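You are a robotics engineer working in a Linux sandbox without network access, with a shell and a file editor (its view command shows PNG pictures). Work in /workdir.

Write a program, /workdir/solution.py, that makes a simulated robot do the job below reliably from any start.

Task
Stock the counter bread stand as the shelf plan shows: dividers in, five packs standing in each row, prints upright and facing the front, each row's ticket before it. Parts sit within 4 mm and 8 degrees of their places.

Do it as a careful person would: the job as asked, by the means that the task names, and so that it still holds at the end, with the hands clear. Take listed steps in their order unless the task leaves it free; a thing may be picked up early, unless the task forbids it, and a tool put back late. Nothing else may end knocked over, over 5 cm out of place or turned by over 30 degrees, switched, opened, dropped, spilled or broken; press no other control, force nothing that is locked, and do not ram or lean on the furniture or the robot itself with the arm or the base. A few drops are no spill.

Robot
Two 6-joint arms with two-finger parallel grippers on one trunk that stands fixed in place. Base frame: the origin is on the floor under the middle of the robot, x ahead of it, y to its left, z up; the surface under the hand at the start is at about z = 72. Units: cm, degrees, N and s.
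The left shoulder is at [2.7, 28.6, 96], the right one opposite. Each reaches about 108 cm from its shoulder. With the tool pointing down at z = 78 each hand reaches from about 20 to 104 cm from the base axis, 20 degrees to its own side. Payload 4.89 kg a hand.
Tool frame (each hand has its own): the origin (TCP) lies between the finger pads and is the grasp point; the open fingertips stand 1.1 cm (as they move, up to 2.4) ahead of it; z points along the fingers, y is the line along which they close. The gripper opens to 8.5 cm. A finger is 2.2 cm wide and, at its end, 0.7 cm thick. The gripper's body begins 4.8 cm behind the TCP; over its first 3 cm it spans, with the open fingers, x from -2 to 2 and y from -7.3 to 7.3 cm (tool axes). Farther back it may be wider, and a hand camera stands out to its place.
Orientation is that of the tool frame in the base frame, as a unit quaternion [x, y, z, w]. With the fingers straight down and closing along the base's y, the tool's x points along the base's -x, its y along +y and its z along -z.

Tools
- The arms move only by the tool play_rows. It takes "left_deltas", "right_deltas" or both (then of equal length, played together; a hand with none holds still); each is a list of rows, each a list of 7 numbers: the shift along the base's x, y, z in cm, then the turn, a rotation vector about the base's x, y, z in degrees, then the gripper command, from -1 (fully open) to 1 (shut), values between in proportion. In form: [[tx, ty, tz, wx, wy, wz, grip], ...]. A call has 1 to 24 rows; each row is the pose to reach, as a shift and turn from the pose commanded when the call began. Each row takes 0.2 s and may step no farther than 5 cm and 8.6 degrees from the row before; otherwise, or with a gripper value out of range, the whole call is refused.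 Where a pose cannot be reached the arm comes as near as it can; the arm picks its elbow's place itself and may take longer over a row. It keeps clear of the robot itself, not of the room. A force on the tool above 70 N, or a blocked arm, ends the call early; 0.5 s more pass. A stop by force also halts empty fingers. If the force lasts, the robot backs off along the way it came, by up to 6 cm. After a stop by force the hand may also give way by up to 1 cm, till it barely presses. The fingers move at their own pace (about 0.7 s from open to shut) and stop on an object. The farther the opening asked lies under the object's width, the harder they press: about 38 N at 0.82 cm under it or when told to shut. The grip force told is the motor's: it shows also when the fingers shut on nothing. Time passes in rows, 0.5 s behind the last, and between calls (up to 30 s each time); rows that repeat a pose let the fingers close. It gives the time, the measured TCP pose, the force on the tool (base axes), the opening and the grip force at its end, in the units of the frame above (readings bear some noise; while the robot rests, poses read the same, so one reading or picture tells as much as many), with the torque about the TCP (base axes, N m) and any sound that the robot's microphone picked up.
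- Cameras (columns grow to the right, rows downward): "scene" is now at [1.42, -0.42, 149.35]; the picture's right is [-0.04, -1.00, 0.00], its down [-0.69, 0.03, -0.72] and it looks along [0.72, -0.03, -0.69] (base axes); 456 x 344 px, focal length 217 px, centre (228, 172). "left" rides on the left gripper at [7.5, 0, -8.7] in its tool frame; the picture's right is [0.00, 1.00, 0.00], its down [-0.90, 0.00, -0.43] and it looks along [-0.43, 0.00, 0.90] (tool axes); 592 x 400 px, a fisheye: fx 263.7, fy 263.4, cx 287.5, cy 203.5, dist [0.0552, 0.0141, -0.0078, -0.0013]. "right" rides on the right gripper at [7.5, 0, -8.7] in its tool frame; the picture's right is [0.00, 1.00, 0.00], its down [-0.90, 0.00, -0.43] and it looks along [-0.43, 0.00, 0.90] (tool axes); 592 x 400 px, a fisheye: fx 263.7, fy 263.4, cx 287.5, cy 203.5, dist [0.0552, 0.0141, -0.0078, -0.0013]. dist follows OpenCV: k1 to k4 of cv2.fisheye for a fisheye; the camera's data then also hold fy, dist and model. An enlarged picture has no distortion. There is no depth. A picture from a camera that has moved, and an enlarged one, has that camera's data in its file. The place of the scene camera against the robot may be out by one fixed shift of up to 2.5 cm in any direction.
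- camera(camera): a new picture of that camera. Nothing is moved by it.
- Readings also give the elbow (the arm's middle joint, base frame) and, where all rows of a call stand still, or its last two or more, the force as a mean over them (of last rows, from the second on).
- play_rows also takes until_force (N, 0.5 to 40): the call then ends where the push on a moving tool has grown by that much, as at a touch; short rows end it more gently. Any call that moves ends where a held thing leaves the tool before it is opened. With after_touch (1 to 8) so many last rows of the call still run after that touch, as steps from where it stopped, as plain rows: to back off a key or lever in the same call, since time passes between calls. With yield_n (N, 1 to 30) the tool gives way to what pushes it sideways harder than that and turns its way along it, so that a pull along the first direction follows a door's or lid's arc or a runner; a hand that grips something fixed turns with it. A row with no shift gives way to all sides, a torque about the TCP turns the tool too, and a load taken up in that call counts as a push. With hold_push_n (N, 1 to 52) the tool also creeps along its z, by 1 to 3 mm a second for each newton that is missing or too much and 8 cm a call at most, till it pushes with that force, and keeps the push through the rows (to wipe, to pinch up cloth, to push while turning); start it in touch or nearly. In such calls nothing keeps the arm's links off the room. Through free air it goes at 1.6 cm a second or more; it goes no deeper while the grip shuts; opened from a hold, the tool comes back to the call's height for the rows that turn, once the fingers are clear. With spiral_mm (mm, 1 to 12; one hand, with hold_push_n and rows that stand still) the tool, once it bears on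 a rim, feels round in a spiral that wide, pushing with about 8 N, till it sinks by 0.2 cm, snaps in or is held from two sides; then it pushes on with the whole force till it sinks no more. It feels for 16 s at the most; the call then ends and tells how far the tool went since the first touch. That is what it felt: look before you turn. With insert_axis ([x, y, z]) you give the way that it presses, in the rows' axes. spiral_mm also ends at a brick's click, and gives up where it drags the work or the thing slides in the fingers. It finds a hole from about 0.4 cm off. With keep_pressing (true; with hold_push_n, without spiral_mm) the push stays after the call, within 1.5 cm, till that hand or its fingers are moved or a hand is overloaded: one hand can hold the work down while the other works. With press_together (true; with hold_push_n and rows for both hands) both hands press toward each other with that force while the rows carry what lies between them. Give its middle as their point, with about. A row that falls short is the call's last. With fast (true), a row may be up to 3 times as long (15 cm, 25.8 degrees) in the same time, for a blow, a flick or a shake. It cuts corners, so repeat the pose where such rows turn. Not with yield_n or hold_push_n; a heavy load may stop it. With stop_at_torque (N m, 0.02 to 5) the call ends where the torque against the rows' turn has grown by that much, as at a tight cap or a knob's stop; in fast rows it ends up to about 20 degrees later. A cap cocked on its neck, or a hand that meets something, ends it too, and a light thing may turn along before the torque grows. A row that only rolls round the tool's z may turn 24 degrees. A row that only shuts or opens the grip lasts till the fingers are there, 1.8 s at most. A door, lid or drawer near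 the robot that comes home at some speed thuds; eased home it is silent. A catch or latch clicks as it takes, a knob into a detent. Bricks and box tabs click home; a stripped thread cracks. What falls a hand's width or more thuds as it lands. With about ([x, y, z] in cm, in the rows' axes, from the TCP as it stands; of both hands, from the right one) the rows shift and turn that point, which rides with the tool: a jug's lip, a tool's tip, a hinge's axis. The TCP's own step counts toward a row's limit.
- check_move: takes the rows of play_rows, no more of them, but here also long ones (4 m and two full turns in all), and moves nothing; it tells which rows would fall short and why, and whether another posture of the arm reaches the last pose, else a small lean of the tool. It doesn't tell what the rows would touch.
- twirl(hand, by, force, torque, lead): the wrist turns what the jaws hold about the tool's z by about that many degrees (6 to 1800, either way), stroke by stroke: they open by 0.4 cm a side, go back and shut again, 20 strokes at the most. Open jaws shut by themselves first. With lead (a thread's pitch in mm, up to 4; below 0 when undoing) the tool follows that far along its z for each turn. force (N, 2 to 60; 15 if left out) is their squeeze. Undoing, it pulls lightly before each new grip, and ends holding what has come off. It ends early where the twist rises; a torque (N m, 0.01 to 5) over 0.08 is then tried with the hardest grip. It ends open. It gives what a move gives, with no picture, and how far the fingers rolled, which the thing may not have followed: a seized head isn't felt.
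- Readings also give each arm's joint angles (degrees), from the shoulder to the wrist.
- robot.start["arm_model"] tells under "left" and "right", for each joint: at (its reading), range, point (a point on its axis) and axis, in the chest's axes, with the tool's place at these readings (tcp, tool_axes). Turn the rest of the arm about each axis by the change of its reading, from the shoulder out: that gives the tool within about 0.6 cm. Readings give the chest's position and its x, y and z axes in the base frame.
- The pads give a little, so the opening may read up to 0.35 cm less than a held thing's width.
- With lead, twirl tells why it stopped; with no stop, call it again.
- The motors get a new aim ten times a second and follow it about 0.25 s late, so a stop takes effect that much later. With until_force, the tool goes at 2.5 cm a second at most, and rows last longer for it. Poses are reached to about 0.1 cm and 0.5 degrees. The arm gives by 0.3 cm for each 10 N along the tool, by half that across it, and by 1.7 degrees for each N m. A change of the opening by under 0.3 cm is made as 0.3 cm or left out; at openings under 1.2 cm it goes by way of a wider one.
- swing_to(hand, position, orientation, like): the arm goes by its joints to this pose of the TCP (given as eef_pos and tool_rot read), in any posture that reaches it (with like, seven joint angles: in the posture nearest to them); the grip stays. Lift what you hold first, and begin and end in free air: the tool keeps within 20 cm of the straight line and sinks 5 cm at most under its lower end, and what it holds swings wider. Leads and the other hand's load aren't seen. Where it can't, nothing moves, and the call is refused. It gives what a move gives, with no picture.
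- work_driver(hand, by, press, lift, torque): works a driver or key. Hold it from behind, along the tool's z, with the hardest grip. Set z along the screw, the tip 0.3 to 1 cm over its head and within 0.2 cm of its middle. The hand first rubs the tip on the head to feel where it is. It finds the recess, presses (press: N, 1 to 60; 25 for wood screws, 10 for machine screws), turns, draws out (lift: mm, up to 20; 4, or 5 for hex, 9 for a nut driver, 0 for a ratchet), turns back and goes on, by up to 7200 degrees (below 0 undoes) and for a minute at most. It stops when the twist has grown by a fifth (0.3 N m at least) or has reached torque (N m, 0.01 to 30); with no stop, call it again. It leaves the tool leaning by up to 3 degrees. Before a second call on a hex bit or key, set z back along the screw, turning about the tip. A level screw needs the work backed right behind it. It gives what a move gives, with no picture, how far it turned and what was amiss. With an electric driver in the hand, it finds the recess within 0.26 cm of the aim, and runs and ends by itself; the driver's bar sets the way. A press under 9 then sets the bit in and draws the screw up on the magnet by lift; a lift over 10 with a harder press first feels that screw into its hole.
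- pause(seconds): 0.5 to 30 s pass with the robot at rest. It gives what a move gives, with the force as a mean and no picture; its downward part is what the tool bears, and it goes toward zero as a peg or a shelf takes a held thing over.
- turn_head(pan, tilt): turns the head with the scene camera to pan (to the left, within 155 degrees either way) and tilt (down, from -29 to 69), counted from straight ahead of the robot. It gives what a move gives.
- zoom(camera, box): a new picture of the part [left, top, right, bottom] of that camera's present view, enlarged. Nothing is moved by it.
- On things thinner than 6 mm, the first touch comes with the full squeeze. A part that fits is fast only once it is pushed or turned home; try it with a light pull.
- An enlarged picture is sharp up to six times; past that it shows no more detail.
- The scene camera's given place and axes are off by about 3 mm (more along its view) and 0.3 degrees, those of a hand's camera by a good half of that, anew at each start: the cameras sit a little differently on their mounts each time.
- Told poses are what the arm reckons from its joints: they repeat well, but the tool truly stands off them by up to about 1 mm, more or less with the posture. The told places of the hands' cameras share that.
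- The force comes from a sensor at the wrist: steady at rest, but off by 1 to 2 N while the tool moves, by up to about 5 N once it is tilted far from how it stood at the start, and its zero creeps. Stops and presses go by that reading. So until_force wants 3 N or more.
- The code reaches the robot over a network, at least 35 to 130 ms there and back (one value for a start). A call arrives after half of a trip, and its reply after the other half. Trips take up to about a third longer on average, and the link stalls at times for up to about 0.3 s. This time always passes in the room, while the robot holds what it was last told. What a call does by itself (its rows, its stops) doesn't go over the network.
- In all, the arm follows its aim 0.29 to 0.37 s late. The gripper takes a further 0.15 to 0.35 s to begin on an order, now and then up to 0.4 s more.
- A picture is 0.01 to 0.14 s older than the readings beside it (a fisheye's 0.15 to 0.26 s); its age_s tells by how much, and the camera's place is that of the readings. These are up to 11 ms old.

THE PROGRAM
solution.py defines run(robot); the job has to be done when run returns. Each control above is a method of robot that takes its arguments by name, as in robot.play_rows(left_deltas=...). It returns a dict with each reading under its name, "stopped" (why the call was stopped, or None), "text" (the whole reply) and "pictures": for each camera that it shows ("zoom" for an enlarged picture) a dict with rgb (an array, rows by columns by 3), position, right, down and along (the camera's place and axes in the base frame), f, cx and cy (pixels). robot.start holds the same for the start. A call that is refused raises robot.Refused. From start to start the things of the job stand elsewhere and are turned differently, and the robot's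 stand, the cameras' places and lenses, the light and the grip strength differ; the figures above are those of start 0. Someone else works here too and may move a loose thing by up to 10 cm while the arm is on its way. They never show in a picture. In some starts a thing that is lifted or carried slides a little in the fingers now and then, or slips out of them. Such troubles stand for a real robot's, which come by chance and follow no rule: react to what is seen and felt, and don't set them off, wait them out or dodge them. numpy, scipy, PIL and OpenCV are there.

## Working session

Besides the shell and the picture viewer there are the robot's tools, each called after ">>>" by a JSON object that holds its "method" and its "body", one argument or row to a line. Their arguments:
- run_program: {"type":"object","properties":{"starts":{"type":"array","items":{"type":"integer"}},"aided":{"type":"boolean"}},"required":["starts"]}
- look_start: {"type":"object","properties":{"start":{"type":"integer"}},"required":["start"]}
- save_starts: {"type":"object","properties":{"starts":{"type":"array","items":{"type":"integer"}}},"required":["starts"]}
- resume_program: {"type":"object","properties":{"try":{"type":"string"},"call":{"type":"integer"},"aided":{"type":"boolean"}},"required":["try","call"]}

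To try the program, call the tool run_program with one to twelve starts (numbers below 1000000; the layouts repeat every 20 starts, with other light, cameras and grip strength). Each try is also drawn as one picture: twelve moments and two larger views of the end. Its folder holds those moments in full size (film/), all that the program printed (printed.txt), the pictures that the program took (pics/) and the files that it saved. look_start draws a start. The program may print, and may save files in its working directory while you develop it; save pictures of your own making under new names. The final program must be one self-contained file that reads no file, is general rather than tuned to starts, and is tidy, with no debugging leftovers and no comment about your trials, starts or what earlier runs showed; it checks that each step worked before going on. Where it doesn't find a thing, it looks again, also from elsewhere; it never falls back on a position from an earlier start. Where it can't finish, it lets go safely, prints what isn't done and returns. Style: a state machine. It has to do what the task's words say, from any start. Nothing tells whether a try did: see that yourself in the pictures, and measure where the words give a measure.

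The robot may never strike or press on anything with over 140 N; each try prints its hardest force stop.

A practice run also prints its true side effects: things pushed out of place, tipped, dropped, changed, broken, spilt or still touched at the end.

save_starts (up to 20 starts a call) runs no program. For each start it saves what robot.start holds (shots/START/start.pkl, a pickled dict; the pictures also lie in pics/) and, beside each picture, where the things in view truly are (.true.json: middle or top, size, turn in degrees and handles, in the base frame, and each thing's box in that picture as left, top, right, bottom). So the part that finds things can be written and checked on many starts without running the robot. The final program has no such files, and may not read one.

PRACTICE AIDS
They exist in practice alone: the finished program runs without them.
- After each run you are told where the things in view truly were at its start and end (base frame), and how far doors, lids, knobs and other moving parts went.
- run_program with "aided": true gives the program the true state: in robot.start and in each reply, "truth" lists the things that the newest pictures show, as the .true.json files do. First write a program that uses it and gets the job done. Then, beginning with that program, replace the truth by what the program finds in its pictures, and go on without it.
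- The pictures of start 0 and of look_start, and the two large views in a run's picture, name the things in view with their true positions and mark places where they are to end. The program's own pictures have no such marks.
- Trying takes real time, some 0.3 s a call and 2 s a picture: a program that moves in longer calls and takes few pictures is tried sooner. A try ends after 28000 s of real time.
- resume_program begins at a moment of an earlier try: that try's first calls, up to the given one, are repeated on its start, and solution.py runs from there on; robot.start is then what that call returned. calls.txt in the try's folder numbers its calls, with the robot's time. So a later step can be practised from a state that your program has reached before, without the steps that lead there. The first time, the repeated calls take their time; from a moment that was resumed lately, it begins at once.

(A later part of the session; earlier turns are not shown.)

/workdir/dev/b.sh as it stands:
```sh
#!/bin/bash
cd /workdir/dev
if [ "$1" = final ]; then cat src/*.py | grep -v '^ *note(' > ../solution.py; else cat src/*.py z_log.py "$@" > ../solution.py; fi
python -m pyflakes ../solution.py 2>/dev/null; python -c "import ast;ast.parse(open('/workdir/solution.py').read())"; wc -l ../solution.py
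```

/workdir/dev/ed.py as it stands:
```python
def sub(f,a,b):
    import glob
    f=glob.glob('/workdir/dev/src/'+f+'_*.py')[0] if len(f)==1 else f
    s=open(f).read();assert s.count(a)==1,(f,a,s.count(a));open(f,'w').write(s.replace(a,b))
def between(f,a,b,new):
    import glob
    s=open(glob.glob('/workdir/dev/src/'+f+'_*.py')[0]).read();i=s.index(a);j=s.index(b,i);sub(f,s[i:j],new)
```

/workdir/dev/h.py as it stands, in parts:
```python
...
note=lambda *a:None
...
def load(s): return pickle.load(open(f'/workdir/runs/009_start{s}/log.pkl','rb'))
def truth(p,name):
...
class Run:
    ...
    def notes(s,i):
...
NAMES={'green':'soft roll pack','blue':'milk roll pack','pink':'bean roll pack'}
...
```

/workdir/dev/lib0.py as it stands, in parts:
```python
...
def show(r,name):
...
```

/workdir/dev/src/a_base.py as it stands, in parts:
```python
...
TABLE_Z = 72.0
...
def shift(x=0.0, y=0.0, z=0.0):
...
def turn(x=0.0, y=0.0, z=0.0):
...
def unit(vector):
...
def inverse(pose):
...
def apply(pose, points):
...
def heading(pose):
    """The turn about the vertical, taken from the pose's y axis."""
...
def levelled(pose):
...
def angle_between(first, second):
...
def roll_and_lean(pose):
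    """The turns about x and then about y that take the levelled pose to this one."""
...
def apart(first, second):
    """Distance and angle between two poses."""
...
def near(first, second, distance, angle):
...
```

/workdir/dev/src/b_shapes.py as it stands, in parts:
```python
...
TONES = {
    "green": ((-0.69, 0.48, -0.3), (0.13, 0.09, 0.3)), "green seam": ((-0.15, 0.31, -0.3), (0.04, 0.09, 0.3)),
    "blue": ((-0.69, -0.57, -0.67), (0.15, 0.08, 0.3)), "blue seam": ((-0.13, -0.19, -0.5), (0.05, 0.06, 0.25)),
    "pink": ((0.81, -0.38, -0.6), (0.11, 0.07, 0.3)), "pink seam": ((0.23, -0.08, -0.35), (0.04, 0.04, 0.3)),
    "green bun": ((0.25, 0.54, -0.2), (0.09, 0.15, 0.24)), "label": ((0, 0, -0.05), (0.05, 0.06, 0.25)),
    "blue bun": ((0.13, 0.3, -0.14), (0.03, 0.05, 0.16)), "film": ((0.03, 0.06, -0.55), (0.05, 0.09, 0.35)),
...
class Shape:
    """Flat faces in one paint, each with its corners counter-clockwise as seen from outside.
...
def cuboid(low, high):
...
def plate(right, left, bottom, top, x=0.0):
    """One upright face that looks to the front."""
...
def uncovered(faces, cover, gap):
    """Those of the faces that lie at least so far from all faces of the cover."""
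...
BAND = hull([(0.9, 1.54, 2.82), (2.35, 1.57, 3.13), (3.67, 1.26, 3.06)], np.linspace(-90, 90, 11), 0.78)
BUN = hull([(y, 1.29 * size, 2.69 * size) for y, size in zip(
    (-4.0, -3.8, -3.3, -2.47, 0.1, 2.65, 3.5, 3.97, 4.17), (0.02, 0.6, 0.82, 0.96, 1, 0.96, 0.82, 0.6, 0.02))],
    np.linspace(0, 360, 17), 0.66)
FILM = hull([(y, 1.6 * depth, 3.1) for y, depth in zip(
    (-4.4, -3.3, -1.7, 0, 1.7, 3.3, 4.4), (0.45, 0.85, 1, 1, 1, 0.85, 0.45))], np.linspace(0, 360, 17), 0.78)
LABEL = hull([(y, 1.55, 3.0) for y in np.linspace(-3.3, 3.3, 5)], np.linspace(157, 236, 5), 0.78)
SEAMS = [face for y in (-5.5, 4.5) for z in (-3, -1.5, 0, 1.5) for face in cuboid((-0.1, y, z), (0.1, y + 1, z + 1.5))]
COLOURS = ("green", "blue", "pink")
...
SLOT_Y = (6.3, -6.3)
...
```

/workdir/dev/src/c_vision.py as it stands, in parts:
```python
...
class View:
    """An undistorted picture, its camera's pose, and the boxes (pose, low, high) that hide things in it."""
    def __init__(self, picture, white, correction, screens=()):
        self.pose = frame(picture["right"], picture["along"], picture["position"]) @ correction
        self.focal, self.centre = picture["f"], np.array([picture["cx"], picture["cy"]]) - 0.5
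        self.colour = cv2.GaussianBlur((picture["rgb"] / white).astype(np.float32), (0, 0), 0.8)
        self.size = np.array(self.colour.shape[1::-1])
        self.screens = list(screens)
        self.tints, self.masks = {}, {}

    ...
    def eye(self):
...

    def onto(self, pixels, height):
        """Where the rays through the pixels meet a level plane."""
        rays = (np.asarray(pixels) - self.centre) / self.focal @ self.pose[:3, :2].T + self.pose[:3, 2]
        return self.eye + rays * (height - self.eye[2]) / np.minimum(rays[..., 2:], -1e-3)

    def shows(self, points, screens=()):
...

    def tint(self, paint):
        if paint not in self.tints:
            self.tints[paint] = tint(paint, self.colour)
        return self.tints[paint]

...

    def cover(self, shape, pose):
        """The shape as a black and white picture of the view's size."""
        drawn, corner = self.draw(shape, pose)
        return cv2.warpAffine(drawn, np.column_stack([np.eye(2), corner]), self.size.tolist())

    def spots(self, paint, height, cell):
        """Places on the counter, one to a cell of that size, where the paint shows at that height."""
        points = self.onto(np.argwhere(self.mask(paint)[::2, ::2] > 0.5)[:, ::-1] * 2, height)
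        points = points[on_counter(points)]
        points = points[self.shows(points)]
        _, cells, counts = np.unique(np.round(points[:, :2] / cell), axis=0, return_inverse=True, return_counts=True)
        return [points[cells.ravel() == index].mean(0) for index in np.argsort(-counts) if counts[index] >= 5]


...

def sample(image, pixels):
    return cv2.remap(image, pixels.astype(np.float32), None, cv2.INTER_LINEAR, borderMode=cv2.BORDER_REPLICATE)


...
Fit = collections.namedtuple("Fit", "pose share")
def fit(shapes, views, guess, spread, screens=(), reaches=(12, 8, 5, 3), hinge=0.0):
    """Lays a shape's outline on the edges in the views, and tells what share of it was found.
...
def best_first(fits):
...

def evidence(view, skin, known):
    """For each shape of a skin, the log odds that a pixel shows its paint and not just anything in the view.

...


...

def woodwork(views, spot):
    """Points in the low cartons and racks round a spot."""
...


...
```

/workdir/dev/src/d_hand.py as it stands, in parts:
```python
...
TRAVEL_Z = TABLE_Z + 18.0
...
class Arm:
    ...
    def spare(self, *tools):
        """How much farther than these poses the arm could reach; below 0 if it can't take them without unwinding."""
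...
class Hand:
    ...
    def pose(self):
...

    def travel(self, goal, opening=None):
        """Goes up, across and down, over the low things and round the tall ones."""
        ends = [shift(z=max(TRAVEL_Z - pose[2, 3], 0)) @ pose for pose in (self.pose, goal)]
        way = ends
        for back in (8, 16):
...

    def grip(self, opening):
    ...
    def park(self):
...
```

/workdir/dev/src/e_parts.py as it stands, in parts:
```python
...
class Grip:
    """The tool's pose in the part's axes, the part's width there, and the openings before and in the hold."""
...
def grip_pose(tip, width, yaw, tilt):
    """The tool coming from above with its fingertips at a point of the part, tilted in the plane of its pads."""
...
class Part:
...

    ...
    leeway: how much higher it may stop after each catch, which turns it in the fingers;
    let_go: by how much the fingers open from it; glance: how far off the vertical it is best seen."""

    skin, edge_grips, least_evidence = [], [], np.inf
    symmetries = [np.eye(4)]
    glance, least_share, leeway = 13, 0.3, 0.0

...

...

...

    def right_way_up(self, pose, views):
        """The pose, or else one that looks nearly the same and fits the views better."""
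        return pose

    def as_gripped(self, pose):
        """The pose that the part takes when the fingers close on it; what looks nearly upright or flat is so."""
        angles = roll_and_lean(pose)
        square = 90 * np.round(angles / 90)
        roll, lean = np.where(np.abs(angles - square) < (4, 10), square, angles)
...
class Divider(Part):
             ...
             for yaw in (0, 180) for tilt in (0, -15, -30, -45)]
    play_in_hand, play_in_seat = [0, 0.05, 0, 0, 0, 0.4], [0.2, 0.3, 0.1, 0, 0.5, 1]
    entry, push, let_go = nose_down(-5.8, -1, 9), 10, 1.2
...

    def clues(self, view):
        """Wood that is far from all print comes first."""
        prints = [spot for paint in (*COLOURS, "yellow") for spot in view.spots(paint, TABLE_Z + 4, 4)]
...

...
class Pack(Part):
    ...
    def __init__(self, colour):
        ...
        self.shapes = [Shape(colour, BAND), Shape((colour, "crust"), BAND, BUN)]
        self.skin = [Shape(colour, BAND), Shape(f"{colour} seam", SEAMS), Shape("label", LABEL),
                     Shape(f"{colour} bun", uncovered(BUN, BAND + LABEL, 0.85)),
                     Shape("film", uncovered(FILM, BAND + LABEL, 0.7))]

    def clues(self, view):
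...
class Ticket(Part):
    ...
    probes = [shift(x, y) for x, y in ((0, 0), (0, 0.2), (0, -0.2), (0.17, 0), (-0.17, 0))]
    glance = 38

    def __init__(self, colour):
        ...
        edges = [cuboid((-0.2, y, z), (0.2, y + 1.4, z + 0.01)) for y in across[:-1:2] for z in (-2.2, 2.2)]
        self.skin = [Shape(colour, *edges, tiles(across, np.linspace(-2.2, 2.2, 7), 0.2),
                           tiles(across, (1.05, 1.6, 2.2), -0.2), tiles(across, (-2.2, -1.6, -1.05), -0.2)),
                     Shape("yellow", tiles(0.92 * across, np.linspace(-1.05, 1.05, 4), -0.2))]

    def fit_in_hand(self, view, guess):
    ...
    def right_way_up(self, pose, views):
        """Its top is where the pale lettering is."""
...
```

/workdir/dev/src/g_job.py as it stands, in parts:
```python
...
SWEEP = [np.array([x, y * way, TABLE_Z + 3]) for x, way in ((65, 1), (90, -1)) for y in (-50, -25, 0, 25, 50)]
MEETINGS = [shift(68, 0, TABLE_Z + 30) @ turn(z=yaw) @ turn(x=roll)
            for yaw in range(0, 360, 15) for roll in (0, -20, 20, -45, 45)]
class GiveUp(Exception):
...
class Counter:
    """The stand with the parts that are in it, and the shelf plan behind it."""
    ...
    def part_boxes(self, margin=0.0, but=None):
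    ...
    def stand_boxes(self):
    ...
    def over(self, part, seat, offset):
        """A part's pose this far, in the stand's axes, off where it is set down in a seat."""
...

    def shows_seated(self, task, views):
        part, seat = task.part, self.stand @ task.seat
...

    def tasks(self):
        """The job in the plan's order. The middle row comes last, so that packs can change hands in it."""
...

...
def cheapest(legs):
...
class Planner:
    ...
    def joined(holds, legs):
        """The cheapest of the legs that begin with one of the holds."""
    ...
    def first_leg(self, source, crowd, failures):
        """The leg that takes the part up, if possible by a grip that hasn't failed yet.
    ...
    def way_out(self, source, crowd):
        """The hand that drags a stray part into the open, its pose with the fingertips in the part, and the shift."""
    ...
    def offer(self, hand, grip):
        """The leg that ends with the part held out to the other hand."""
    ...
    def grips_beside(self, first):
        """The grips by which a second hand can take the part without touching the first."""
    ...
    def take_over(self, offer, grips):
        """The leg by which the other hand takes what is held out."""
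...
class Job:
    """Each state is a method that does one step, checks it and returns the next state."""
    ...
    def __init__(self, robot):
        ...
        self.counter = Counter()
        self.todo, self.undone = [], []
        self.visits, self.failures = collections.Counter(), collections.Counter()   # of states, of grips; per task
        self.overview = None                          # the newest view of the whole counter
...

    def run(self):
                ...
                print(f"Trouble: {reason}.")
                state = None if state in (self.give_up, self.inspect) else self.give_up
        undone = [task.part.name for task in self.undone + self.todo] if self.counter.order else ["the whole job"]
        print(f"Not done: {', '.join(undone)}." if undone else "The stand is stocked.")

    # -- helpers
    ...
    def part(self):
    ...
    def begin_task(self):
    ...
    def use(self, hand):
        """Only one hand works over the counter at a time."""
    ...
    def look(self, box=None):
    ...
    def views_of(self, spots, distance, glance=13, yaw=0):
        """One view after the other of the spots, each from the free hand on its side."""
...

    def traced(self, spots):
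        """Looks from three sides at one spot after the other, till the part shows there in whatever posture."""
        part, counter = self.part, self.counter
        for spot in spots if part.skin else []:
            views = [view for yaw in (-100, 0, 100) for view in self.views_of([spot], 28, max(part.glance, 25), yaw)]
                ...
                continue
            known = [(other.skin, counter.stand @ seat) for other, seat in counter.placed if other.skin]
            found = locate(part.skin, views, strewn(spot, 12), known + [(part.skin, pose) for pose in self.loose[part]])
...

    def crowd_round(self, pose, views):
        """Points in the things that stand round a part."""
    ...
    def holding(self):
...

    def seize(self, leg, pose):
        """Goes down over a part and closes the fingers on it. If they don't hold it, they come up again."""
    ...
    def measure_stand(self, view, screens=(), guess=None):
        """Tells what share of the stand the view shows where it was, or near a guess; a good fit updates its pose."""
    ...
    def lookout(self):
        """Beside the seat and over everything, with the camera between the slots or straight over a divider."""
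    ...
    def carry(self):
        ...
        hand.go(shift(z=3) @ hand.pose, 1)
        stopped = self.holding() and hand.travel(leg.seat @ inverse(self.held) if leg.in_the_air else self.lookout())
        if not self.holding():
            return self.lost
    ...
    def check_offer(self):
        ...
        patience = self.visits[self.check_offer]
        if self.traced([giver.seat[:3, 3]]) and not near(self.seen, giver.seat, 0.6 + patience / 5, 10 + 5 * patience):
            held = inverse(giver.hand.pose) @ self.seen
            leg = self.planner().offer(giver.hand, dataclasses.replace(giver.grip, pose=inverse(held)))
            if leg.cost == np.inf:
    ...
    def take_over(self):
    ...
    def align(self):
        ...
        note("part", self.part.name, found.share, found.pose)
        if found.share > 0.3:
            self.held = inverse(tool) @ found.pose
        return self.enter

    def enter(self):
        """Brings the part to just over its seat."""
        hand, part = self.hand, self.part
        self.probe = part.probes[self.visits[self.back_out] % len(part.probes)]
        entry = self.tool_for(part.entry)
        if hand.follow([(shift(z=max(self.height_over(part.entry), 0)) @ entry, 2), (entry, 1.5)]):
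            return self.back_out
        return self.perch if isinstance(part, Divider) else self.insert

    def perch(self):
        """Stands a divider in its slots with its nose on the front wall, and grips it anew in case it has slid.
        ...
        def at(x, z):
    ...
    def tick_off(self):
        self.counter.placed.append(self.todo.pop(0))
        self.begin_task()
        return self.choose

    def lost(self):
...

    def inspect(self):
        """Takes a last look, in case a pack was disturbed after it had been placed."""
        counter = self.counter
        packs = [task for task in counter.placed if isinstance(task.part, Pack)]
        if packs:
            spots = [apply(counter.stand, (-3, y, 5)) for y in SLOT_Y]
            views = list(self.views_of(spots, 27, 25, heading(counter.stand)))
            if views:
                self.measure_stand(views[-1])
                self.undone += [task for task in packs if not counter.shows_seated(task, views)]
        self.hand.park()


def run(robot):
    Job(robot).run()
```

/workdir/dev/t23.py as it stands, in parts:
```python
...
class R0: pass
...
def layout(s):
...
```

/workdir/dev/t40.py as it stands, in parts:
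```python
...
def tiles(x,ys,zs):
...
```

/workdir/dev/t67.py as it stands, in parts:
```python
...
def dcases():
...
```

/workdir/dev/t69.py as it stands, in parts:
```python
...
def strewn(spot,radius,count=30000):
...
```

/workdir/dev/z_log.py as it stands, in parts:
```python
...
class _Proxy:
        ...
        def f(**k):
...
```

```bash
cd /workdir/dev; cp -r src bak/src036b; cat > e13.py <<'E'
from ed import sub, between
sub('c','''    def tint(self, paint):
        if paint not in self.tints:''','''    def unhidden(self):
        """A picture that is white where no screen hides the counter."""
        grid = np.stack(np.meshgrid(*(np.arange(2, size, 4) for size in self.size)), axis=-1)
        shown = self.shows(self.onto(grid, TABLE_Z + 3).reshape(-1, 3)).reshape(grid.shape[:2])
        return cv2.resize(shown.astype(np.float32), self.size.tolist())

    def tint(self, paint):
        if paint not in self.tints:''')
between('c','    def cover(self, shape, pose):','    def spots(','''    def cover(self, things):
        """Which pixels lie on or next to the things, each a shape and its pose."""
        canvas = np.zeros(self.size[::-1], np.uint8)
        for drawn, corner in itertools.starmap(self.draw, things):
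            canvas |= cv2.warpAffine(drawn, np.column_stack([np.eye(2), corner]), self.size.tolist())
        return cv2.dilate(canvas, np.ones((15, 15))) > 0

''')
between('c','def evidence(view, skin, known):','def woodwork(','''class Skin:
    """The paints of a part on all its sides, as shapes."""

    def __init__(self, *shapes):
        self.shapes = shapes

    def evidence(self, view, known, blur):
        """For each shape, the log odds that a pixel shows its paint and not just anything in the view.

        Pixels that are hidden, or that a known part (skin, pose) accounts for, tell nothing."""
        tones = np.log(view.colour + 0.05) @ np.array([[1, 0, 0], [-1, 1, 1], [0, -1, 0]], np.float32)
        cell = np.array([0.03, 0.03, 0.1])
        cells = tuple(np.clip(tones / cell + 40, 0, 79).astype(int).transpose(2, 0, 1))
        counts = np.zeros((80, 80, 80))
        np.add.at(counts, cells, 1)
        usual = ndimage.gaussian_filter(counts, 1)[cells] / counts.sum() / cell.prod()
        shown, odds = view.unhidden(), []
        for paint in (shape.paint for shape in self.shapes):
            tone, spread = np.array(TONES[paint], np.float32)
            likely = sum(share * np.exp(-0.5 * np.sum(((tones - tone * (faded, faded, 1)) / spread) ** 2, axis=2))
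                         for faded, share in ((1, 0.65), (0.7, 0.25), (0.45, 0.1))) / (2.5 * spread).prod()
            taken = view.cover((shape, pose) for skin, pose in known for shape in skin.shapes if shape.paint == paint)
            odds.append(shown * np.minimum(np.log(0.2 + 0.8 * likely / usual), np.where(taken, 0, 3.5)))
        return [blurred(image, blur) for image in odds]

    def likeness(self, views, evidence, poses):
        """The evidence for each pose, added up over the visible area. Film shows only where it is edge-on."""
        total = np.zeros(len(poses))
        for view, images in zip(views, evidence):
            sight = view.directions_from(poses)
            for shape, image in zip(self.shapes, images):
                seen = sight @ shape.areas.T
                if shape.paint == "film":
                    seen = 0.35 * np.linalg.norm(shape.areas, axis=1) - np.abs(seen)
                total += np.sum(sample(image, view.project_each(poses, shape.middles)) * np.maximum(seen, 0), axis=1)
        return total / len(views)


class BlankSkin(Skin):
    """A white plate. Its outline is all that tells it from the white counter, so each of its sides has to show."""

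    def __init__(self, half):
        super().__init__(Shape("white", cuboid(-half, half)))
        corners = half * [(-1, 0, -1), (1, 0, -1), (1, 0, 1), (-1, 0, 1)]
        self.rim = np.linspace(corners, np.roll(corners, -1, 0), 12, axis=1)[:, 1:-1].reshape(-1, 3)
        self.inside = half * [(x, 0, z) for x in np.linspace(-0.9, 0.9, 8) for z in (-0.55, 0.55)]

    def evidence(self, view, known, blur):
        """How far from white each pixel is, and on sharp edges of white things the way to their inside."""
        level, around = blurred(view.colour.min(2), 0.7), np.ones((7, 7))
        slopes = np.dstack(np.gradient(level)[::-1])
        slope = np.linalg.norm(slopes, axis=2)
        edge = (ramp(cv2.morphologyEx(slope, cv2.MORPH_TOPHAT, around), 0.006, 0.012)
                * ramp(cv2.dilate(level, around), 0.62, 0.87) * slope / (cv2.dilate(slope, around) + 1e-6))
        white = ramp(np.ptp(view.colour, axis=2) / (level + 0.01), 0.24, 0.12) * ramp(level, 0.4, 0.6)
        shown, free = view.unhidden(), ~view.cover((self.shapes[0], pose) for skin, pose in known if skin is self)
        return (blurred(shown * (1 - white * free), blur),
                blurred(unit(slopes) * (shown * edge * free)[..., None] * np.hypot(blur, 1.5) / 2, blur))

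    def likeness(self, views, evidence, poses):
        sides = stains = 0
        for view, (stained, edges) in zip(views, evidence):
            pixels = view.project_each(poses, self.rim)
            inward = unit(pixels[:, ::10] - pixels[:, 9::10])[..., ::-1] * [1, -1]
            facing = np.clip(view.directions_from(poses)[:, 1:2] / 0.4, -1, 1)
            sides += np.sum(sample(edges, pixels).reshape(-1, 4, 10, 2).mean(2) * inward, axis=2) * facing / len(views)
            stains += sample(stained, view.project_each(poses, self.inside)).mean(1) / len(views)
        flat = ramp(poses[:, 2, 3] - TABLE_Z, 1.3, 0.3)
        return 100 * np.prod((np.maximum(sides, 0) + 0.05) ** [0.3, 0.2, 0.3, 0.2], axis=1) - 30 * stains + 3 * flat


def locate(skin, views, guesses, known=()):
    """The pose that the views speak for most, bred from the guesses; it is none of the known ones."""
    def rated(poses):
        places = poses[:, :3, 3]
        free = np.all([np.linalg.norm(places - pose[:3, 3], axis=1) > 3 for _, pose in known], axis=0)
        sunk = np.maximum(TABLE_Z - 0.2 - places[:, 2] - np.min(poses[:, 2, :3] @ surface.T, axis=1), 0)
        return np.where(free, skin.likeness(views, evidence, poses) - 20 * sunk, -100)

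    chance, poses = np.random.default_rng(0), np.array(guesses)
    surface = np.concatenate([shape.middles for shape in skin.shapes])
    steps = [0.6] * 3 + [55 / np.linalg.norm(np.cross(surface, axis), axis=1).max() for axis in np.eye(3)]
    for blur, stride, kept, brood in ((7, 1.0, 500, 12), (4, 0.6, 150, 16), (2.5, 0.3, 30, 30), (1.6, 0.1, 6, 100)):
        evidence = [skin.evidence(view, known, blur) for view in views]
        poses = poses[np.argsort(-rated(poses))]
        _, firsts = np.unique(np.round(poses[:, :3, [1, 3]] / (stride, 3 * stride)), axis=0, return_index=True)
        poses = poses[np.sort(firsts)[:kept]]
        for _ in range(7):
            changes = [np.eye(4), turn(x=180), turn(y=180), turn(z=180),
                       *map(twist, chance.normal(0, stride, (brood - 4, 6)) * steps)]
            offspring = poses[:, None] @ np.array(changes)
            scores = rated(offspring.reshape(-1, 4, 4)).reshape(len(poses), -1)
            poses = offspring[np.arange(len(poses)), scores.argmax(1)]
    return Fit(poses[scores.max(1).argmax()], scores.max())


''')
sub('c','''    def onto(self, pixels, height):''','''    def project_each(self, poses, points):
        """The pixels of a thing's points, in one row for each of its poses."""
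        local = (inverse(self.pose)[:3] @ poses).astype(np.float32)
        points = local[..., :3] @ points.T.astype(np.float32) + local[..., 3:]
        return self.focal * (points[:, :2] / points[:, 2:]).transpose(0, 2, 1) + self.centre

    def directions_from(self, poses):
        """The way to the camera in the axes of each pose."""
        return np.einsum("nij,ni->nj", poses[:, :3, :3], unit(self.eye - poses[:, :3, 3]))

    def onto(self, pixels, height):''')
sub('c','''cv2.GaussianBlur((picture["rgb"] / white).astype(np.float32), (0, 0), 0.8)''','''blurred(picture["rgb"] / white, 0.8)''')
sub('c','''def sample(image, pixels):''','''def blurred(image, blur):
    return cv2.GaussianBlur(image.astype(np.float32), (0, 0), blur)


def ramp(values, none, full):
    return np.clip((values - none) / (full - none), 0, 1)


def sample(image, pixels):''')
sub('e','skin, edge_grips, least_evidence = [], [], np.inf\n    symm','symm')
sub('e','''        self.skin = [Shape(colour, BAND), Shape(f"{colour} seam", SEAMS), Shape("label", LABEL),
                     Shape(f"{colour} bun", uncovered(BUN, BAND + LABEL, 0.85)),
                     Shape("film", uncovered(FILM, BAND + LABEL, 0.7))]
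''','''        self.skin = Skin(Shape(colour, BAND), Shape(f"{colour} seam", SEAMS), Shape("label", LABEL),
                         Shape(f"{colour} bun", uncovered(BUN, BAND + LABEL, 0.85)),
                         Shape("film", uncovered(FILM, BAND + LABEL, 0.7)))

    def fit_in_hand(self, view, guess):
        """One that has caught on something may have rolled between the pads."""
        guesses = [guess @ shift(z=0.8) @ turn(x=roll) @ shift(z=-0.8) for roll in (0, -20, 20)]
        rolled = best_first(fit(self.shapes, [view], each, [0.03, 0.3, 0.5, 6, 12, 0.5], reaches=(24, 12, 6, 4), hinge=0.8)
                            for each in guesses)[0]
        level = super().fit_in_hand(view, guess)
        return rolled if rolled.share > level.share + 0.12 else level
''')
sub('e','''        self.skin = [Shape(colour, *edges, tiles(across, np.linspace(-2.2, 2.2, 7), 0.2),
                           tiles(across, (1.05, 1.6, 2.2), -0.2), tiles(across, (-2.2, -1.6, -1.05), -0.2)),
                     Shape("yellow", tiles(0.92 * across, np.linspace(-1.05, 1.05, 4), -0.2))]
''','''        self.skin = Skin(Shape(colour, *edges, tiles(across, np.linspace(-2.2, 2.2, 7), 0.2),
                               tiles(across, (1.05, 1.6, 2.2), -0.2), tiles(across, (-2.2, -1.6, -1.05), -0.2)),
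                         Shape("yellow", tiles(0.92 * across, np.linspace(-1.05, 1.05, 4), -0.2)))
''')
sub('e','''    play_in_hand, play_in_seat = [0, 0.05, 0''','''    edge_grips = [Grip(turn(x=side) @ turn(z=yaw) @ grip_pose((-x, 0, -0.7), 5.0, 0, 0), 5.0, 6.4, 4.7)
                  for side in (-90, 90) for yaw in (0, 180) for x in (6, 7.5, 9)]
    skin, least_evidence = BlankSkin(half), 30
    play_in_hand, play_in_seat = [0, 0.05, 0''')
sub('e','''    def clues(self, view):
        """Wood that''','''    def right_way_up(self, pose, views):
        return pose if pose[2, 2] > 0 else pose @ turn(x=180)

    def as_gripped(self, pose):
        return pose

    def clues(self, view):
        """Wood that''')
sub('g','for spot in spots if part.skin else []:','for spot in spots:')
sub('g',' for other, seat in counter.placed if other.skin]',' for other, seat in counter.placed]')
E
PYTHONPATH=. python e13.py; cat > t72.py <<'E'
_m72=__name__;__name__='x'
exec(open('h.py').read())
def mkv(e):
    _,p,w,c,scr,tr,tool,stand,state=e;p=dict(p,rgb=cv2.imdecode(p['rgb'],1)[:,:,::-1])
    v=View(p,w,c,scr);v.truth={'truth':tr};v.tool=tool;v.stand=stand;v.state=state;return v
SK=Divider.skin
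if _m72=='__main__':
  for k,(run,E,T) in enumerate(pickle.load(open('/tmp/dcases.pkl','rb'))):
    V=[mkv(e) for e in E];c=np.array([*T[0][0][:2],75]);fs=[]
    for j in range(2): fs.append(locate(SK,V,strewn(c+[3,-3,0],12),[(SK,f.pose) for f in fs]))
    def d(f):
        t=min(T,key=lambda t:np.linalg.norm(f.pose[:3,3]-t[0]));P=f.pose;e=(P[:3,3]-t[0])@P[:3,:3]
        return ('%.0f e%.1f t%.0f/%d'%(f.share,np.linalg.norm(e),np.degrees(np.arccos(abs(P[2,2]))),min(t[2],180-t[2])) if np.linalg.norm(e)<3 else '%.0f X'%f.share)
    print(k,*map(d,fs),sep=' | ',flush=True)
E
time python t72.py; cat t54.py | head -30; cat t40.py | head -30
```

```text
0 | 51 e0.4 t71/85 | 25 e0.4 t2/0
1 | 51 e0.2 t90/88 | 29 e0.4 t70/85
2 | 44 e0.2 t59/57 | 21 X
3 | 20 X | 22 X
4 | 24 X | 20 X
5 | 24 X | 23 X
6 | 23 X | 18 X
7 | 36 e0.6 t77/90 | 21 X
8 | 19 X | 17 X
9 | 40 e0.6 t74/90 | 30 e0.9 t12/11
10 | 17 X | 19 X
11 | 32 e0.8 t67/90 | 29 e0.2 t3/0
12 | 16 X | 16 X
13 | 19 X | 18 X
14 | 53 e0.1 t90/89 | 14 X
15 | 59 e0.1 t90/89 | 53 e0.1 t90/88
# offline: replay traces through traced + planner + way_out
_m5=__name__;__name__='x'
exec(open('t23.py').read())
for run in sys.argv[1].split(','):
  R=Run(run);s=int(run.split('start')[1])%20;C,H,src=layout(s);r=R0();r.start=H[0].link.readings
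  for i,e in enumerate(R.v):
    n=[x[1] for x in R.notes(i) if x[0]=='part']
    if not n or e[8] not in('trace',) or (sys.argv[2:] and str(i) not in sys.argv[2:]): continue
    J=Job(r);J.counter=C;C.stand=e[7];T=C.tasks();k=[t.part.name for t in T].index(n[0][0]);J.todo=T[k:];C.placed=T[:2]
    V=iter([R.view(j) for j in(i-2,i-1,i)]);J.views_of=lambda *a:[next(V)];P0=n[0][2]
    if 'pack' in n[0][0]: J.loose[J.part]=[t for t in truth(R.view(i).truth,NAMES[J.part.colour]) if apart(t,P0)[0]>3]
    t0=time.time()
    if not J.traced([P0[:3,3]*[1,1,0]+[2,2,75]]): print(i,'none');continue
    t1=time.time();pl=J.planner();leg=pl.first_leg(J.seen,J.crowd,J.failures);G=J.part.grips+J.part.edge_grips
    t2=time.time();o='cost %.1f g%s aside %.1f touches %.0f'%(leg.cost,leg.grip and G.index(leg.grip),leg.aside,leg.touches)
    if leg.grip not in J.part.grips:
        h,tool,way=pl.way_out(J.seen,J.crowd);o+=' way %s'%(None if h is None else (way[:2,3].round(1),(inverse(C.stand)@way@J.seen)[:2,3].round()),)
    print(run[9:],i,n[0][0],(inverse(C.stand)@J.seen)[:3,3].round(),roll_and_lean(J.seen).round(),len(J.crowd),o,'%.0f %.0f %.0fs'%(t1-t0,t2-t1,time.time()-t2),flush=True)
_m0=__name__;__name__='x'
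exec(open('t39.py').read())
def tiles(x,ys,zs):
    F=[f for a,b in zip(ys,ys[1:]) for c,d in zip(zs,zs[1:]) for f in plate(a,b,c,d,x)]
    return F if x<0 else [f[::-1] for f in F]
def tskin(c):
    ys=np.linspace(-2.8,2.8,9)
    return [Shape(c,tiles(.2,ys,np.linspace(-2.2,2.2,7)),tiles(-.2,ys,(1.0,1.6,2.2)),tiles(-.2,ys,(-2.2,-1.8,-1.3)),*(cuboid((-.2,y,z),(.2,y+1.4,z+.01)) for y in ys[:-1:2] for z in(-2.2,2.2))),Shape('yellow',tiles(-.2,ys*.92,np.linspace(-1.3,1,4)))]
TONES['yellow']=((0,.9,-.15),(.05,.25,.35))
if _m0=='__main__':
  ims=[]
  for k,(run,R,name,idx,T) in enumerate(cases2()):
    if name=='divider': continue
    V=[R.view(i) for i in idx[:3]];sh=tskin(name);c=np.array(T[0][0] if T else V[0].onto(V[0].centre,75))
    if name=='green':
        for v in V:
            for t in truth(v.truth,NAMES['green']): v.colour[cv2.dilate(v.cover(Shape('g',BAND),t),np.ones((9,9)))>0]=.5
    f=locate(sh,V,strewn(c+[3,-3,0],12));P=f.pose;g=locate(sh,V,strewn(c+[3,-3,0],12),[P])
    tone=feat=np.log(sample(V[0].colour,V[0].project(apply(P,[(0,0,-1.7)]))[None])[0,0]+.05)
    print(k,name,'%.0f other %.0f'%(f.share,g.share),(P[:3,3]-c) if T else P[:3,3],'yaw %.0f tilt %.0f'%((heading(P)-T[0][1])%180-90 if T else 0,np.degrees(np.arccos(P[2,2]))),T[0][2] if T else '',np.array([tone[0]-tone[1],tone[1]-tone[2],tone[1]]),flush=True)
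real	0m48.120s
user	0m51.675s
sys	0m1.035s
```

```bash
cd /workdir/dev; cat > t73.py <<'E'
# replay logged traces with the present locate; compare
exec(open('h.py').read())
K={f'{c} {n}':k(c) for c in COLOURS for n,k in(('pack',Pack),('ticket',Ticket))};K['divider']=Divider()
for pat in sys.argv[1:]:
  for d in sorted(glob.glob('/workdir/runs/%s*'%pat)):
    name=os.path.basename(d);R=Run(name);o=[]
    for i,e in enumerate(R.v):
        if e[8] not in('trace','check_offer'): continue
        n=[x[1] for x in R.notes(i) if x[0]=='part']
        if not n or n[0][1]<K[n[0][0]].least_evidence: continue
        p=K[n[0][0]];P=n[0][2];V=[R.view(j) for j in(i-2,i-1,i)]
        kn=[(p.skin,t) for t in truth(V[0].truth,NAMES[p.colour]) if apart(t,P)[0]>3] if V[0].truth['truth'] else []
        f=locate(p.skin,V,strewn(P[:3,3]+[2,2,0],12),kn);a=apart(p.right_way_up(f.pose,V),p.right_way_up(P,V))
        o.append('%s%.0f>%.0f(%.1f,%.0f)'%(p.name.split()[1][0],n[0][1],f.share,*a))
        if len(o)>5: break
    if o: print(name,*o,flush=True)
E
(python t73.py 029 > /tmp/o1 & python t73.py 032 > /tmp/o2; wait); cat /tmp/o1 /tmp/o2
```

```text
029_start11 p92>96(0.0,2) p34>37(0.0,2) p41>44(0.1,0) p46>49(0.1,1) p42>45(0.0,0) p53>57(0.1,1)
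029_start13 p72>75(0.0,1) p38>41(0.1,1) p79>82(0.1,1) p35>37(0.1,1) p30>32(0.1,1) p32>35(0.0,0)
032_start11 p83>86(0.1,1) p33>37(0.1,1) p38>41(0.1,1) p52>55(0.1,1) p71>89(0.1,3) p107>113(0.1,2)
032_start13 p35>38(0.0,0) p72>76(0.0,0) p33>35(0.0,2) p26>42(10.8,18) p41>49(0.1,1) t41>43(0.1,1)
032_start19 p65>69(0.0,1) p88>92(0.0,2) p37>39(0.1,1) p44>48(0.1,1) p49>59(21.6,74) p52>57(0.0,1)
032_start5 p44>47(0.0,1) p35>38(0.0,1) p56>70(6.1,57) p59>75(6.5,77) t38>41(0.1,1) t18>20(0.1,2)Traceback (most recent call last):
  File "/workdir/dev/t73.py", line 6, in <module>
    name=os.path.basename(d);R=Run(name);o=[]
                               ~~~^^^^^^
  File "<string>", line 99, in __init__
IndexError: list index out of range
```

```bash
cd /workdir/dev; cat > e14.py <<'E'
from ed import sub, between
between('g','    def traced(self, spots):','    def crowd_round(','''    def look_round(self, spot):
        """Views of a spot from three sides, and the likeliest pose of the part in them, whatever its posture."""
        part, counter = self.part, self.counter
        views = [view for yaw in (-100, 0, 100) for view in self.views_of([spot], 28, part.stray_glance, yaw)]
        if len(views) < 2:
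            return views, Fit(shift(*spot), 0.0)
        known = [(other.skin, counter.stand @ seat) for other, seat in counter.placed]
        found = locate(part.skin, views, strewn(spot, 12), known + [(part.skin, pose) for pose in self.loose[part]])
        note("part", part.name, found.share, found.pose)
        return views, found

    def traced(self, spots):
        """Looks round one spot after the other till the part shows. What shows far off a spot gets a closer look."""
        part = self.part
        for spot in spots:
            views, found = self.look_round(spot)
            if found.share > 0.75 * part.least_evidence and np.linalg.norm(found.pose[:2, 3] - spot[:2]) > 8:
                views, found = self.look_round(found.pose[:3, 3])
            if found.share > part.least_evidence:
                self.seen, self.last_seen = part.right_way_up(found.pose, views), [found.pose[:3, 3]]
                self.crowd = self.crowd_round(self.seen, views)
                return True
        return False

''')
sub('e','glance, least_share, leeway = 13, 0.3, 0.0','glance, stray_glance, least_share, leeway = 13, 25, 0.3, 0.0')
sub('e','    glance = 38\n','    glance = stray_glance = 38\n')
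sub('e','skin, least_evidence = BlankSkin(half), 30','skin, least_evidence, stray_glance = BlankSkin(half), 30, 16')
sub('e','''    let_go: by how much the fingers open from it; glance: how far off the vertical it is best seen."""''',
'''    let_go: by how much the fingers open from it; least_share, least_evidence: what it takes to count as seen;
    glance, stray_glance: how far off the vertical it is best seen as it stands, and when it has fallen."""''')
between('g','    def shows_seated(self','    def tasks(self)','''    def disturbed(self, task, views):
        part, seat = task.part, self.stand @ task.seat
        found = fit(part.shapes, views, seat, part.play_in_seat, self.stand_boxes() + self.part_boxes(-0.3, task))
        return found.share < 0.3 or not near(levelled(seat), levelled(found.pose), 0.65, 5.5)

    def is_foremost(self, task):
        return all(part is not task.part or seat[0, 3] >= task.seat[0, 3] for part, seat in self.placed)

''')
between('g','    def inspect(self):','\n\ndef run(robot)','''    def inspect(self):
        """Looks over the packs. One that was disturbed after it had been placed is seen to again if it can be had."""
        counter = self.counter
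        packs = [task for task in counter.placed if isinstance(task.part, Pack)]
        spots = [apply(counter.stand, (-3, y, 5)) for y in SLOT_Y if packs]
        views = list(self.views_of(spots, 27, 25, heading(counter.stand)))
        if views:
            self.measure_stand(views[-1])
            self.disturbed = [task for task in packs if counter.disturbed(task, views)]
            note("disturbed", [(task.part.name, task.seat[0, 3]) for task in self.disturbed])
        task = next(filter(counter.is_foremost, self.disturbed), None)
        if task is None or not self.repairs_left:
            return self.choose if self.todo else self.finish
        counter.placed = [other for other in counter.placed if other is not task]
        self.todo, self.disturbed, self.repairs_left = [task, *self.todo], [], self.repairs_left - 1
        self.begin_task()
        return self.revisit

    def revisit(self):
        """Hovers over a part as if it had just been set down."""
        leg = self.leg = cheapest(self.planner().legs)
        if leg.cost == np.inf:
            raise GiveUp(f"no hand reaches the disturbed {self.part.name}")
        tool = self.counter.over(self.part, leg.seat, shift(z=9)) @ leg.grip.pose
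        return self.revisit if self.use(leg.hand).travel(tool, leg.grip.ajar) else self.verify

    def finish(self):
        self.hand.park()
''')
sub('g','''        self.counter.placed.append(self.todo.pop(0))
        self.begin_task()
        return self.choose
''','''        done = self.todo.pop(0)
        self.counter.placed.append(done)
        self.begin_task()
        return self.choose if self.todo and isinstance(self.part, type(done.part)) else self.inspect
''')
sub('g','''                state = None if state in (self.give_up, self.inspect) else self.give_up
        undone = [task.part.name for task in self.undone + self.todo] if self.counter.order else ["the whole job"]
        print(f"Not done: {', '.join(undone)}." if undone else "The stand is stocked.")
''','''                way_out = {self.give_up: self.finish, self.finish: None}
                state = way_out.get(state, self.give_up if self.todo else self.finish)
        undone = ", ".join(task.part.name for task in self.disturbed + self.undone + self.todo)
        print(f"Not done: {undone or 'the whole job'}." if undone or not self.counter.order else "The stand is stocked.")
''')
sub('g','''        self.todo, self.undone = [], []
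''','''        self.todo, self.undone, self.disturbed = [], [], []
        self.repairs_left = 4
''')
sub('g','''        if found.share > 0.3:
            self.held = inverse(tool) @ found.pose
        return self.enter
''','''        if found.share > 0.3:
            self.held = inverse(tool) @ found.pose
        return self.revise if self.skew(self.leg.grip) > 10 else self.enter

    def revise(self):
        """A part that has rolled in the fingers goes the way that suits this grip. If none does, the floor levels it."""
        planner, seat = self.planner(), self.leg.seat
        leg = planner.joined({(self.hand, grip): self.skew(grip) / 3 for grip in self.part.grips}, planner.legs)
        self.leg = leg if leg.cost < 20 else self.leg
        note("revised", leg.cost, self.skew(self.leg.grip), self.leg.seat[:3, 3])
        if self.skew(self.leg.grip) > 10:
            self.held = inverse(self.leg.grip.pose)
        return self.enter if near(self.leg.seat, seat, 0.1, 1) else self.carry
''')
sub('g','''    def seize(self, leg, pose):''','''    def skew(self, grip):
        """How far the held part is turned from where this grip would have it."""
        return angle_between(grip.pose[1, :3], self.held[:3, 1])

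    def seize(self, leg, pose):''')
between('g','''        if self.traced([giver.seat[:3, 3]]) and not near(''','''            leg = self.planner().offer(''','''        alike = [self.seen @ each for each in self.part.symmetries] if self.traced([giver.seat[:3, 3]]) else []
        seen = min(alike, key=lambda pose: apart(pose, giver.seat)[1], default=giver.seat)
        if not near(seen, giver.seat, 0.6 + patience / 5, 10 + 5 * patience):
            held = inverse(giver.hand.pose) @ seen
''')
sub('g','''        stopped = self.holding() and hand.travel(leg.seat @ inverse(self.held) if leg.in_the_air else self.lookout())
''','''        goal, height = (leg.seat @ inverse(self.held), MEETING_Z) if leg.in_the_air else (self.lookout(), TRAVEL_Z)
        stopped = self.holding() and hand.travel(goal, height=height)
''')
sub('g','MEETINGS = [shift(68, 0, TABLE_Z + 30)','MEETING_Z = TABLE_Z + 30\nMEETINGS = [shift(68, 0, MEETING_Z)')
sub('d','''    def travel(self, goal, opening=None):
        """Goes up, across and down, over the low things and round the tall ones."""
        ends = [shift(z=max(TRAVEL_Z - pose[2, 3], 0)) @ pose for pose in (self.pose, goal)]
''','''    def lifted(self, pose, height):
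        """The pose at that height at least, or at the usual one where the arm doesn't reach so far."""
        high, usual = (shift(z=max(z - pose[2, 3], 0)) @ pose for z in (height, TRAVEL_Z))
        return high if self.arm.spare(high) > 0.4 else usual

    def travel(self, goal, opening=None, height=TRAVEL_Z):
        """Goes up, across and down, over the low things and round the tall ones."""
        ends = [self.lifted(pose, height) for pose in (self.pose, goal)]
''')
E
PYTHONPATH=. python e14.py; ./b.sh; cat > t74.py <<'E'
# offline: dropped dividers through traced + planner + way_out
_m5=__name__;__name__='x'
exec(open('t72.py').read());exec(open('t23.py').read())
D=pickle.load(open('/tmp/dcases.pkl','rb'))
for k in (0,1,2,7,9,11,14,15):
    run,E,T=D[k];s=int(run.split('start')[1])%20;C,H,src=layout(s);r=R0();r.start=H[0].link.readings
    J=Job(r);J.counter=C;C.stand=E[0][7];J.todo=C.tasks()
    V=itertools.cycle([mkv(e) for e in E]);J.views_of=lambda *a:[next(V)];t0=time.time()
    if not J.traced([np.array([*T[0][0][:2],75])]): print(k,'none');continue
    t1=time.time();pl=J.planner();leg=pl.first_leg(J.seen,J.crowd,J.failures);G=J.part.grips+J.part.edge_grips
    t2=time.time();o='cost %.1f g%s aside %.1f touches %.0f'%(leg.cost,leg.grip and G.index(leg.grip),leg.aside,leg.touches)
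    if leg.in_the_air: tk=pl.take_over(leg,pl.grips_beside(leg.grip));o+=' %s meet %.0f %s > g%d'%(leg.hand.side,heading(leg.seat),roll_and_lean(leg.seat),G.index(tk.grip))
    if leg.grip not in J.part.grips:
        h,tool,way=pl.way_out(J.seen,J.crowd);o+=' way %s'%(None if h is None else way[:2,3].round(1),)
    print(k,J.seen[:3,3].round(),len(J.crowd),o,'%.0f %.0f %.0fs'%(t1-t0,t2-t1,time.time()-t2),flush=True)
E
python t74.py
```

```text
2004 ../solution.py
0 [ 72. -37.  73.] 14408 cost 27.7 g16 aside -0.5 touches 104 right meet -45 [ 0. -0.] > g0 way [-2.6 -1.5] 3 0 0s
1 [ 82. -30.  78.] 22671 cost 10.1 g17 aside 0.0 touches 0 right meet -45 [ 0. -0.] > g0 way [ 1.5 -2.6] 3 0 0s
2 [ 78. -29.  78.] 23922 cost 6.3 g7 aside 0.9 touches 8 4 1 0s
7 [ 66. -55.  72.] 14260 cost 17.7 g11 aside -0.5 touches 43 right meet 135 [ 0. -0.] > g0 way [-2.6 -1.5] 3 0 0s
9 [ 73. -48.  72.] 15133 cost 17.2 g12 aside 0.0 touches 43 right meet 135 [ 0. -0.] > g0 way [ 2.6 -1.5] 3 0 0s
11 [ 72. -49.  73.] 13112 cost 14.1 g19 aside 0.0 touches 23 right meet -45 [ 0. -0.] > g0 way [3. 0.] 3 0 0s
14 [ 71. -34.  79.] 20555 cost 9.5 g13 aside 0.0 touches 0 right meet 135 [ 0. -0.] > g0 way [-2.6  1.5] 2 0 1s
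15 [ 71. -34.  79.] 19170 cost 9.6 g17 aside 0.0 touches 0 right meet -45 [ 0. -0.] > g0 way [0. 3.] 2 0 0s
```

```bash
cd /workdir/dev; cat > x8.py <<'E'
SEED=5
WHEN=lambda r:[0,1]
AT=lambda r,L:r.uniform(8,L*.95) if r.random()<.6 else r.uniform(8,18)
_tasks=Counter.tasks
Counter.tasks=lambda s:_tasks(s)[:2]
_cr=Job.crowd_round
def _crowd(s,pose,views):
    t=s.todo;s.todo=t+_tasks(s.counter)[2:]
    try: return _cr(s,pose,views)
    finally: s.todo=t
Job.crowd_round=_crowd
Job.VISITS=8
E
./b.sh x_drop.py x8.py; cat s.py
```

```text
2041 ../solution.py
# event summary
import re,sys,glob
import numpy as np
for d in sorted(glob.glob(f'/workdir/runs/{sys.argv[1]}_start*')):
    o=[];st=None;L=[];cnt={}
    for l in open(d+'/res.txt'):
        if l.startswith('END'): 
            L+=[90-int(x) for x in re.findall(r't(\d+)\)',l) if 'pack' in l];continue
        if l[0]!=' ':
            w=l.split();st=w[0];cnt[st]=cnt.get(st,0)+1
            if 'call' in w: k=w[w.index('call')-1]
            if st in('back_out','lost','give_up','Traceback'): o.append(f'{st}@{k}')
            continue
        m=re.match(r' +part (\w+ ?\w*) (\S+) at \[(.*?)\] roll,lean \[(.*?)\]',l)
        if m and st=='align':
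            z=float(m[3].split()[2])
            if z<14.0 or float(m[2])<.4: o.append(f'slide@{k}:{14.4-z:.1f}/{m[2]}')
        if l.split()[0]=='sag' and float(l.split()[1])>.7: o.append(f'sag@{k}:'+l.split()[1])
        if 'THUD' in l: o.append(f'THUD@{k}')
        if 'STOP' in l and st not in('perch','feel_wall','feel_sides','insert') and not(st=='grasp' and 'left the' in l): o.append(f'stop:{st}@{k}')
    print(d[14:],'find',cnt.get('find'),'appr',cnt.get('approach'),'grasp',cnt.get('grasp'),'lean',min(L,default=0),max(L,default=0),'|',*o[:int(sys.argv[2]) if len(sys.argv)>2 else 14])
```

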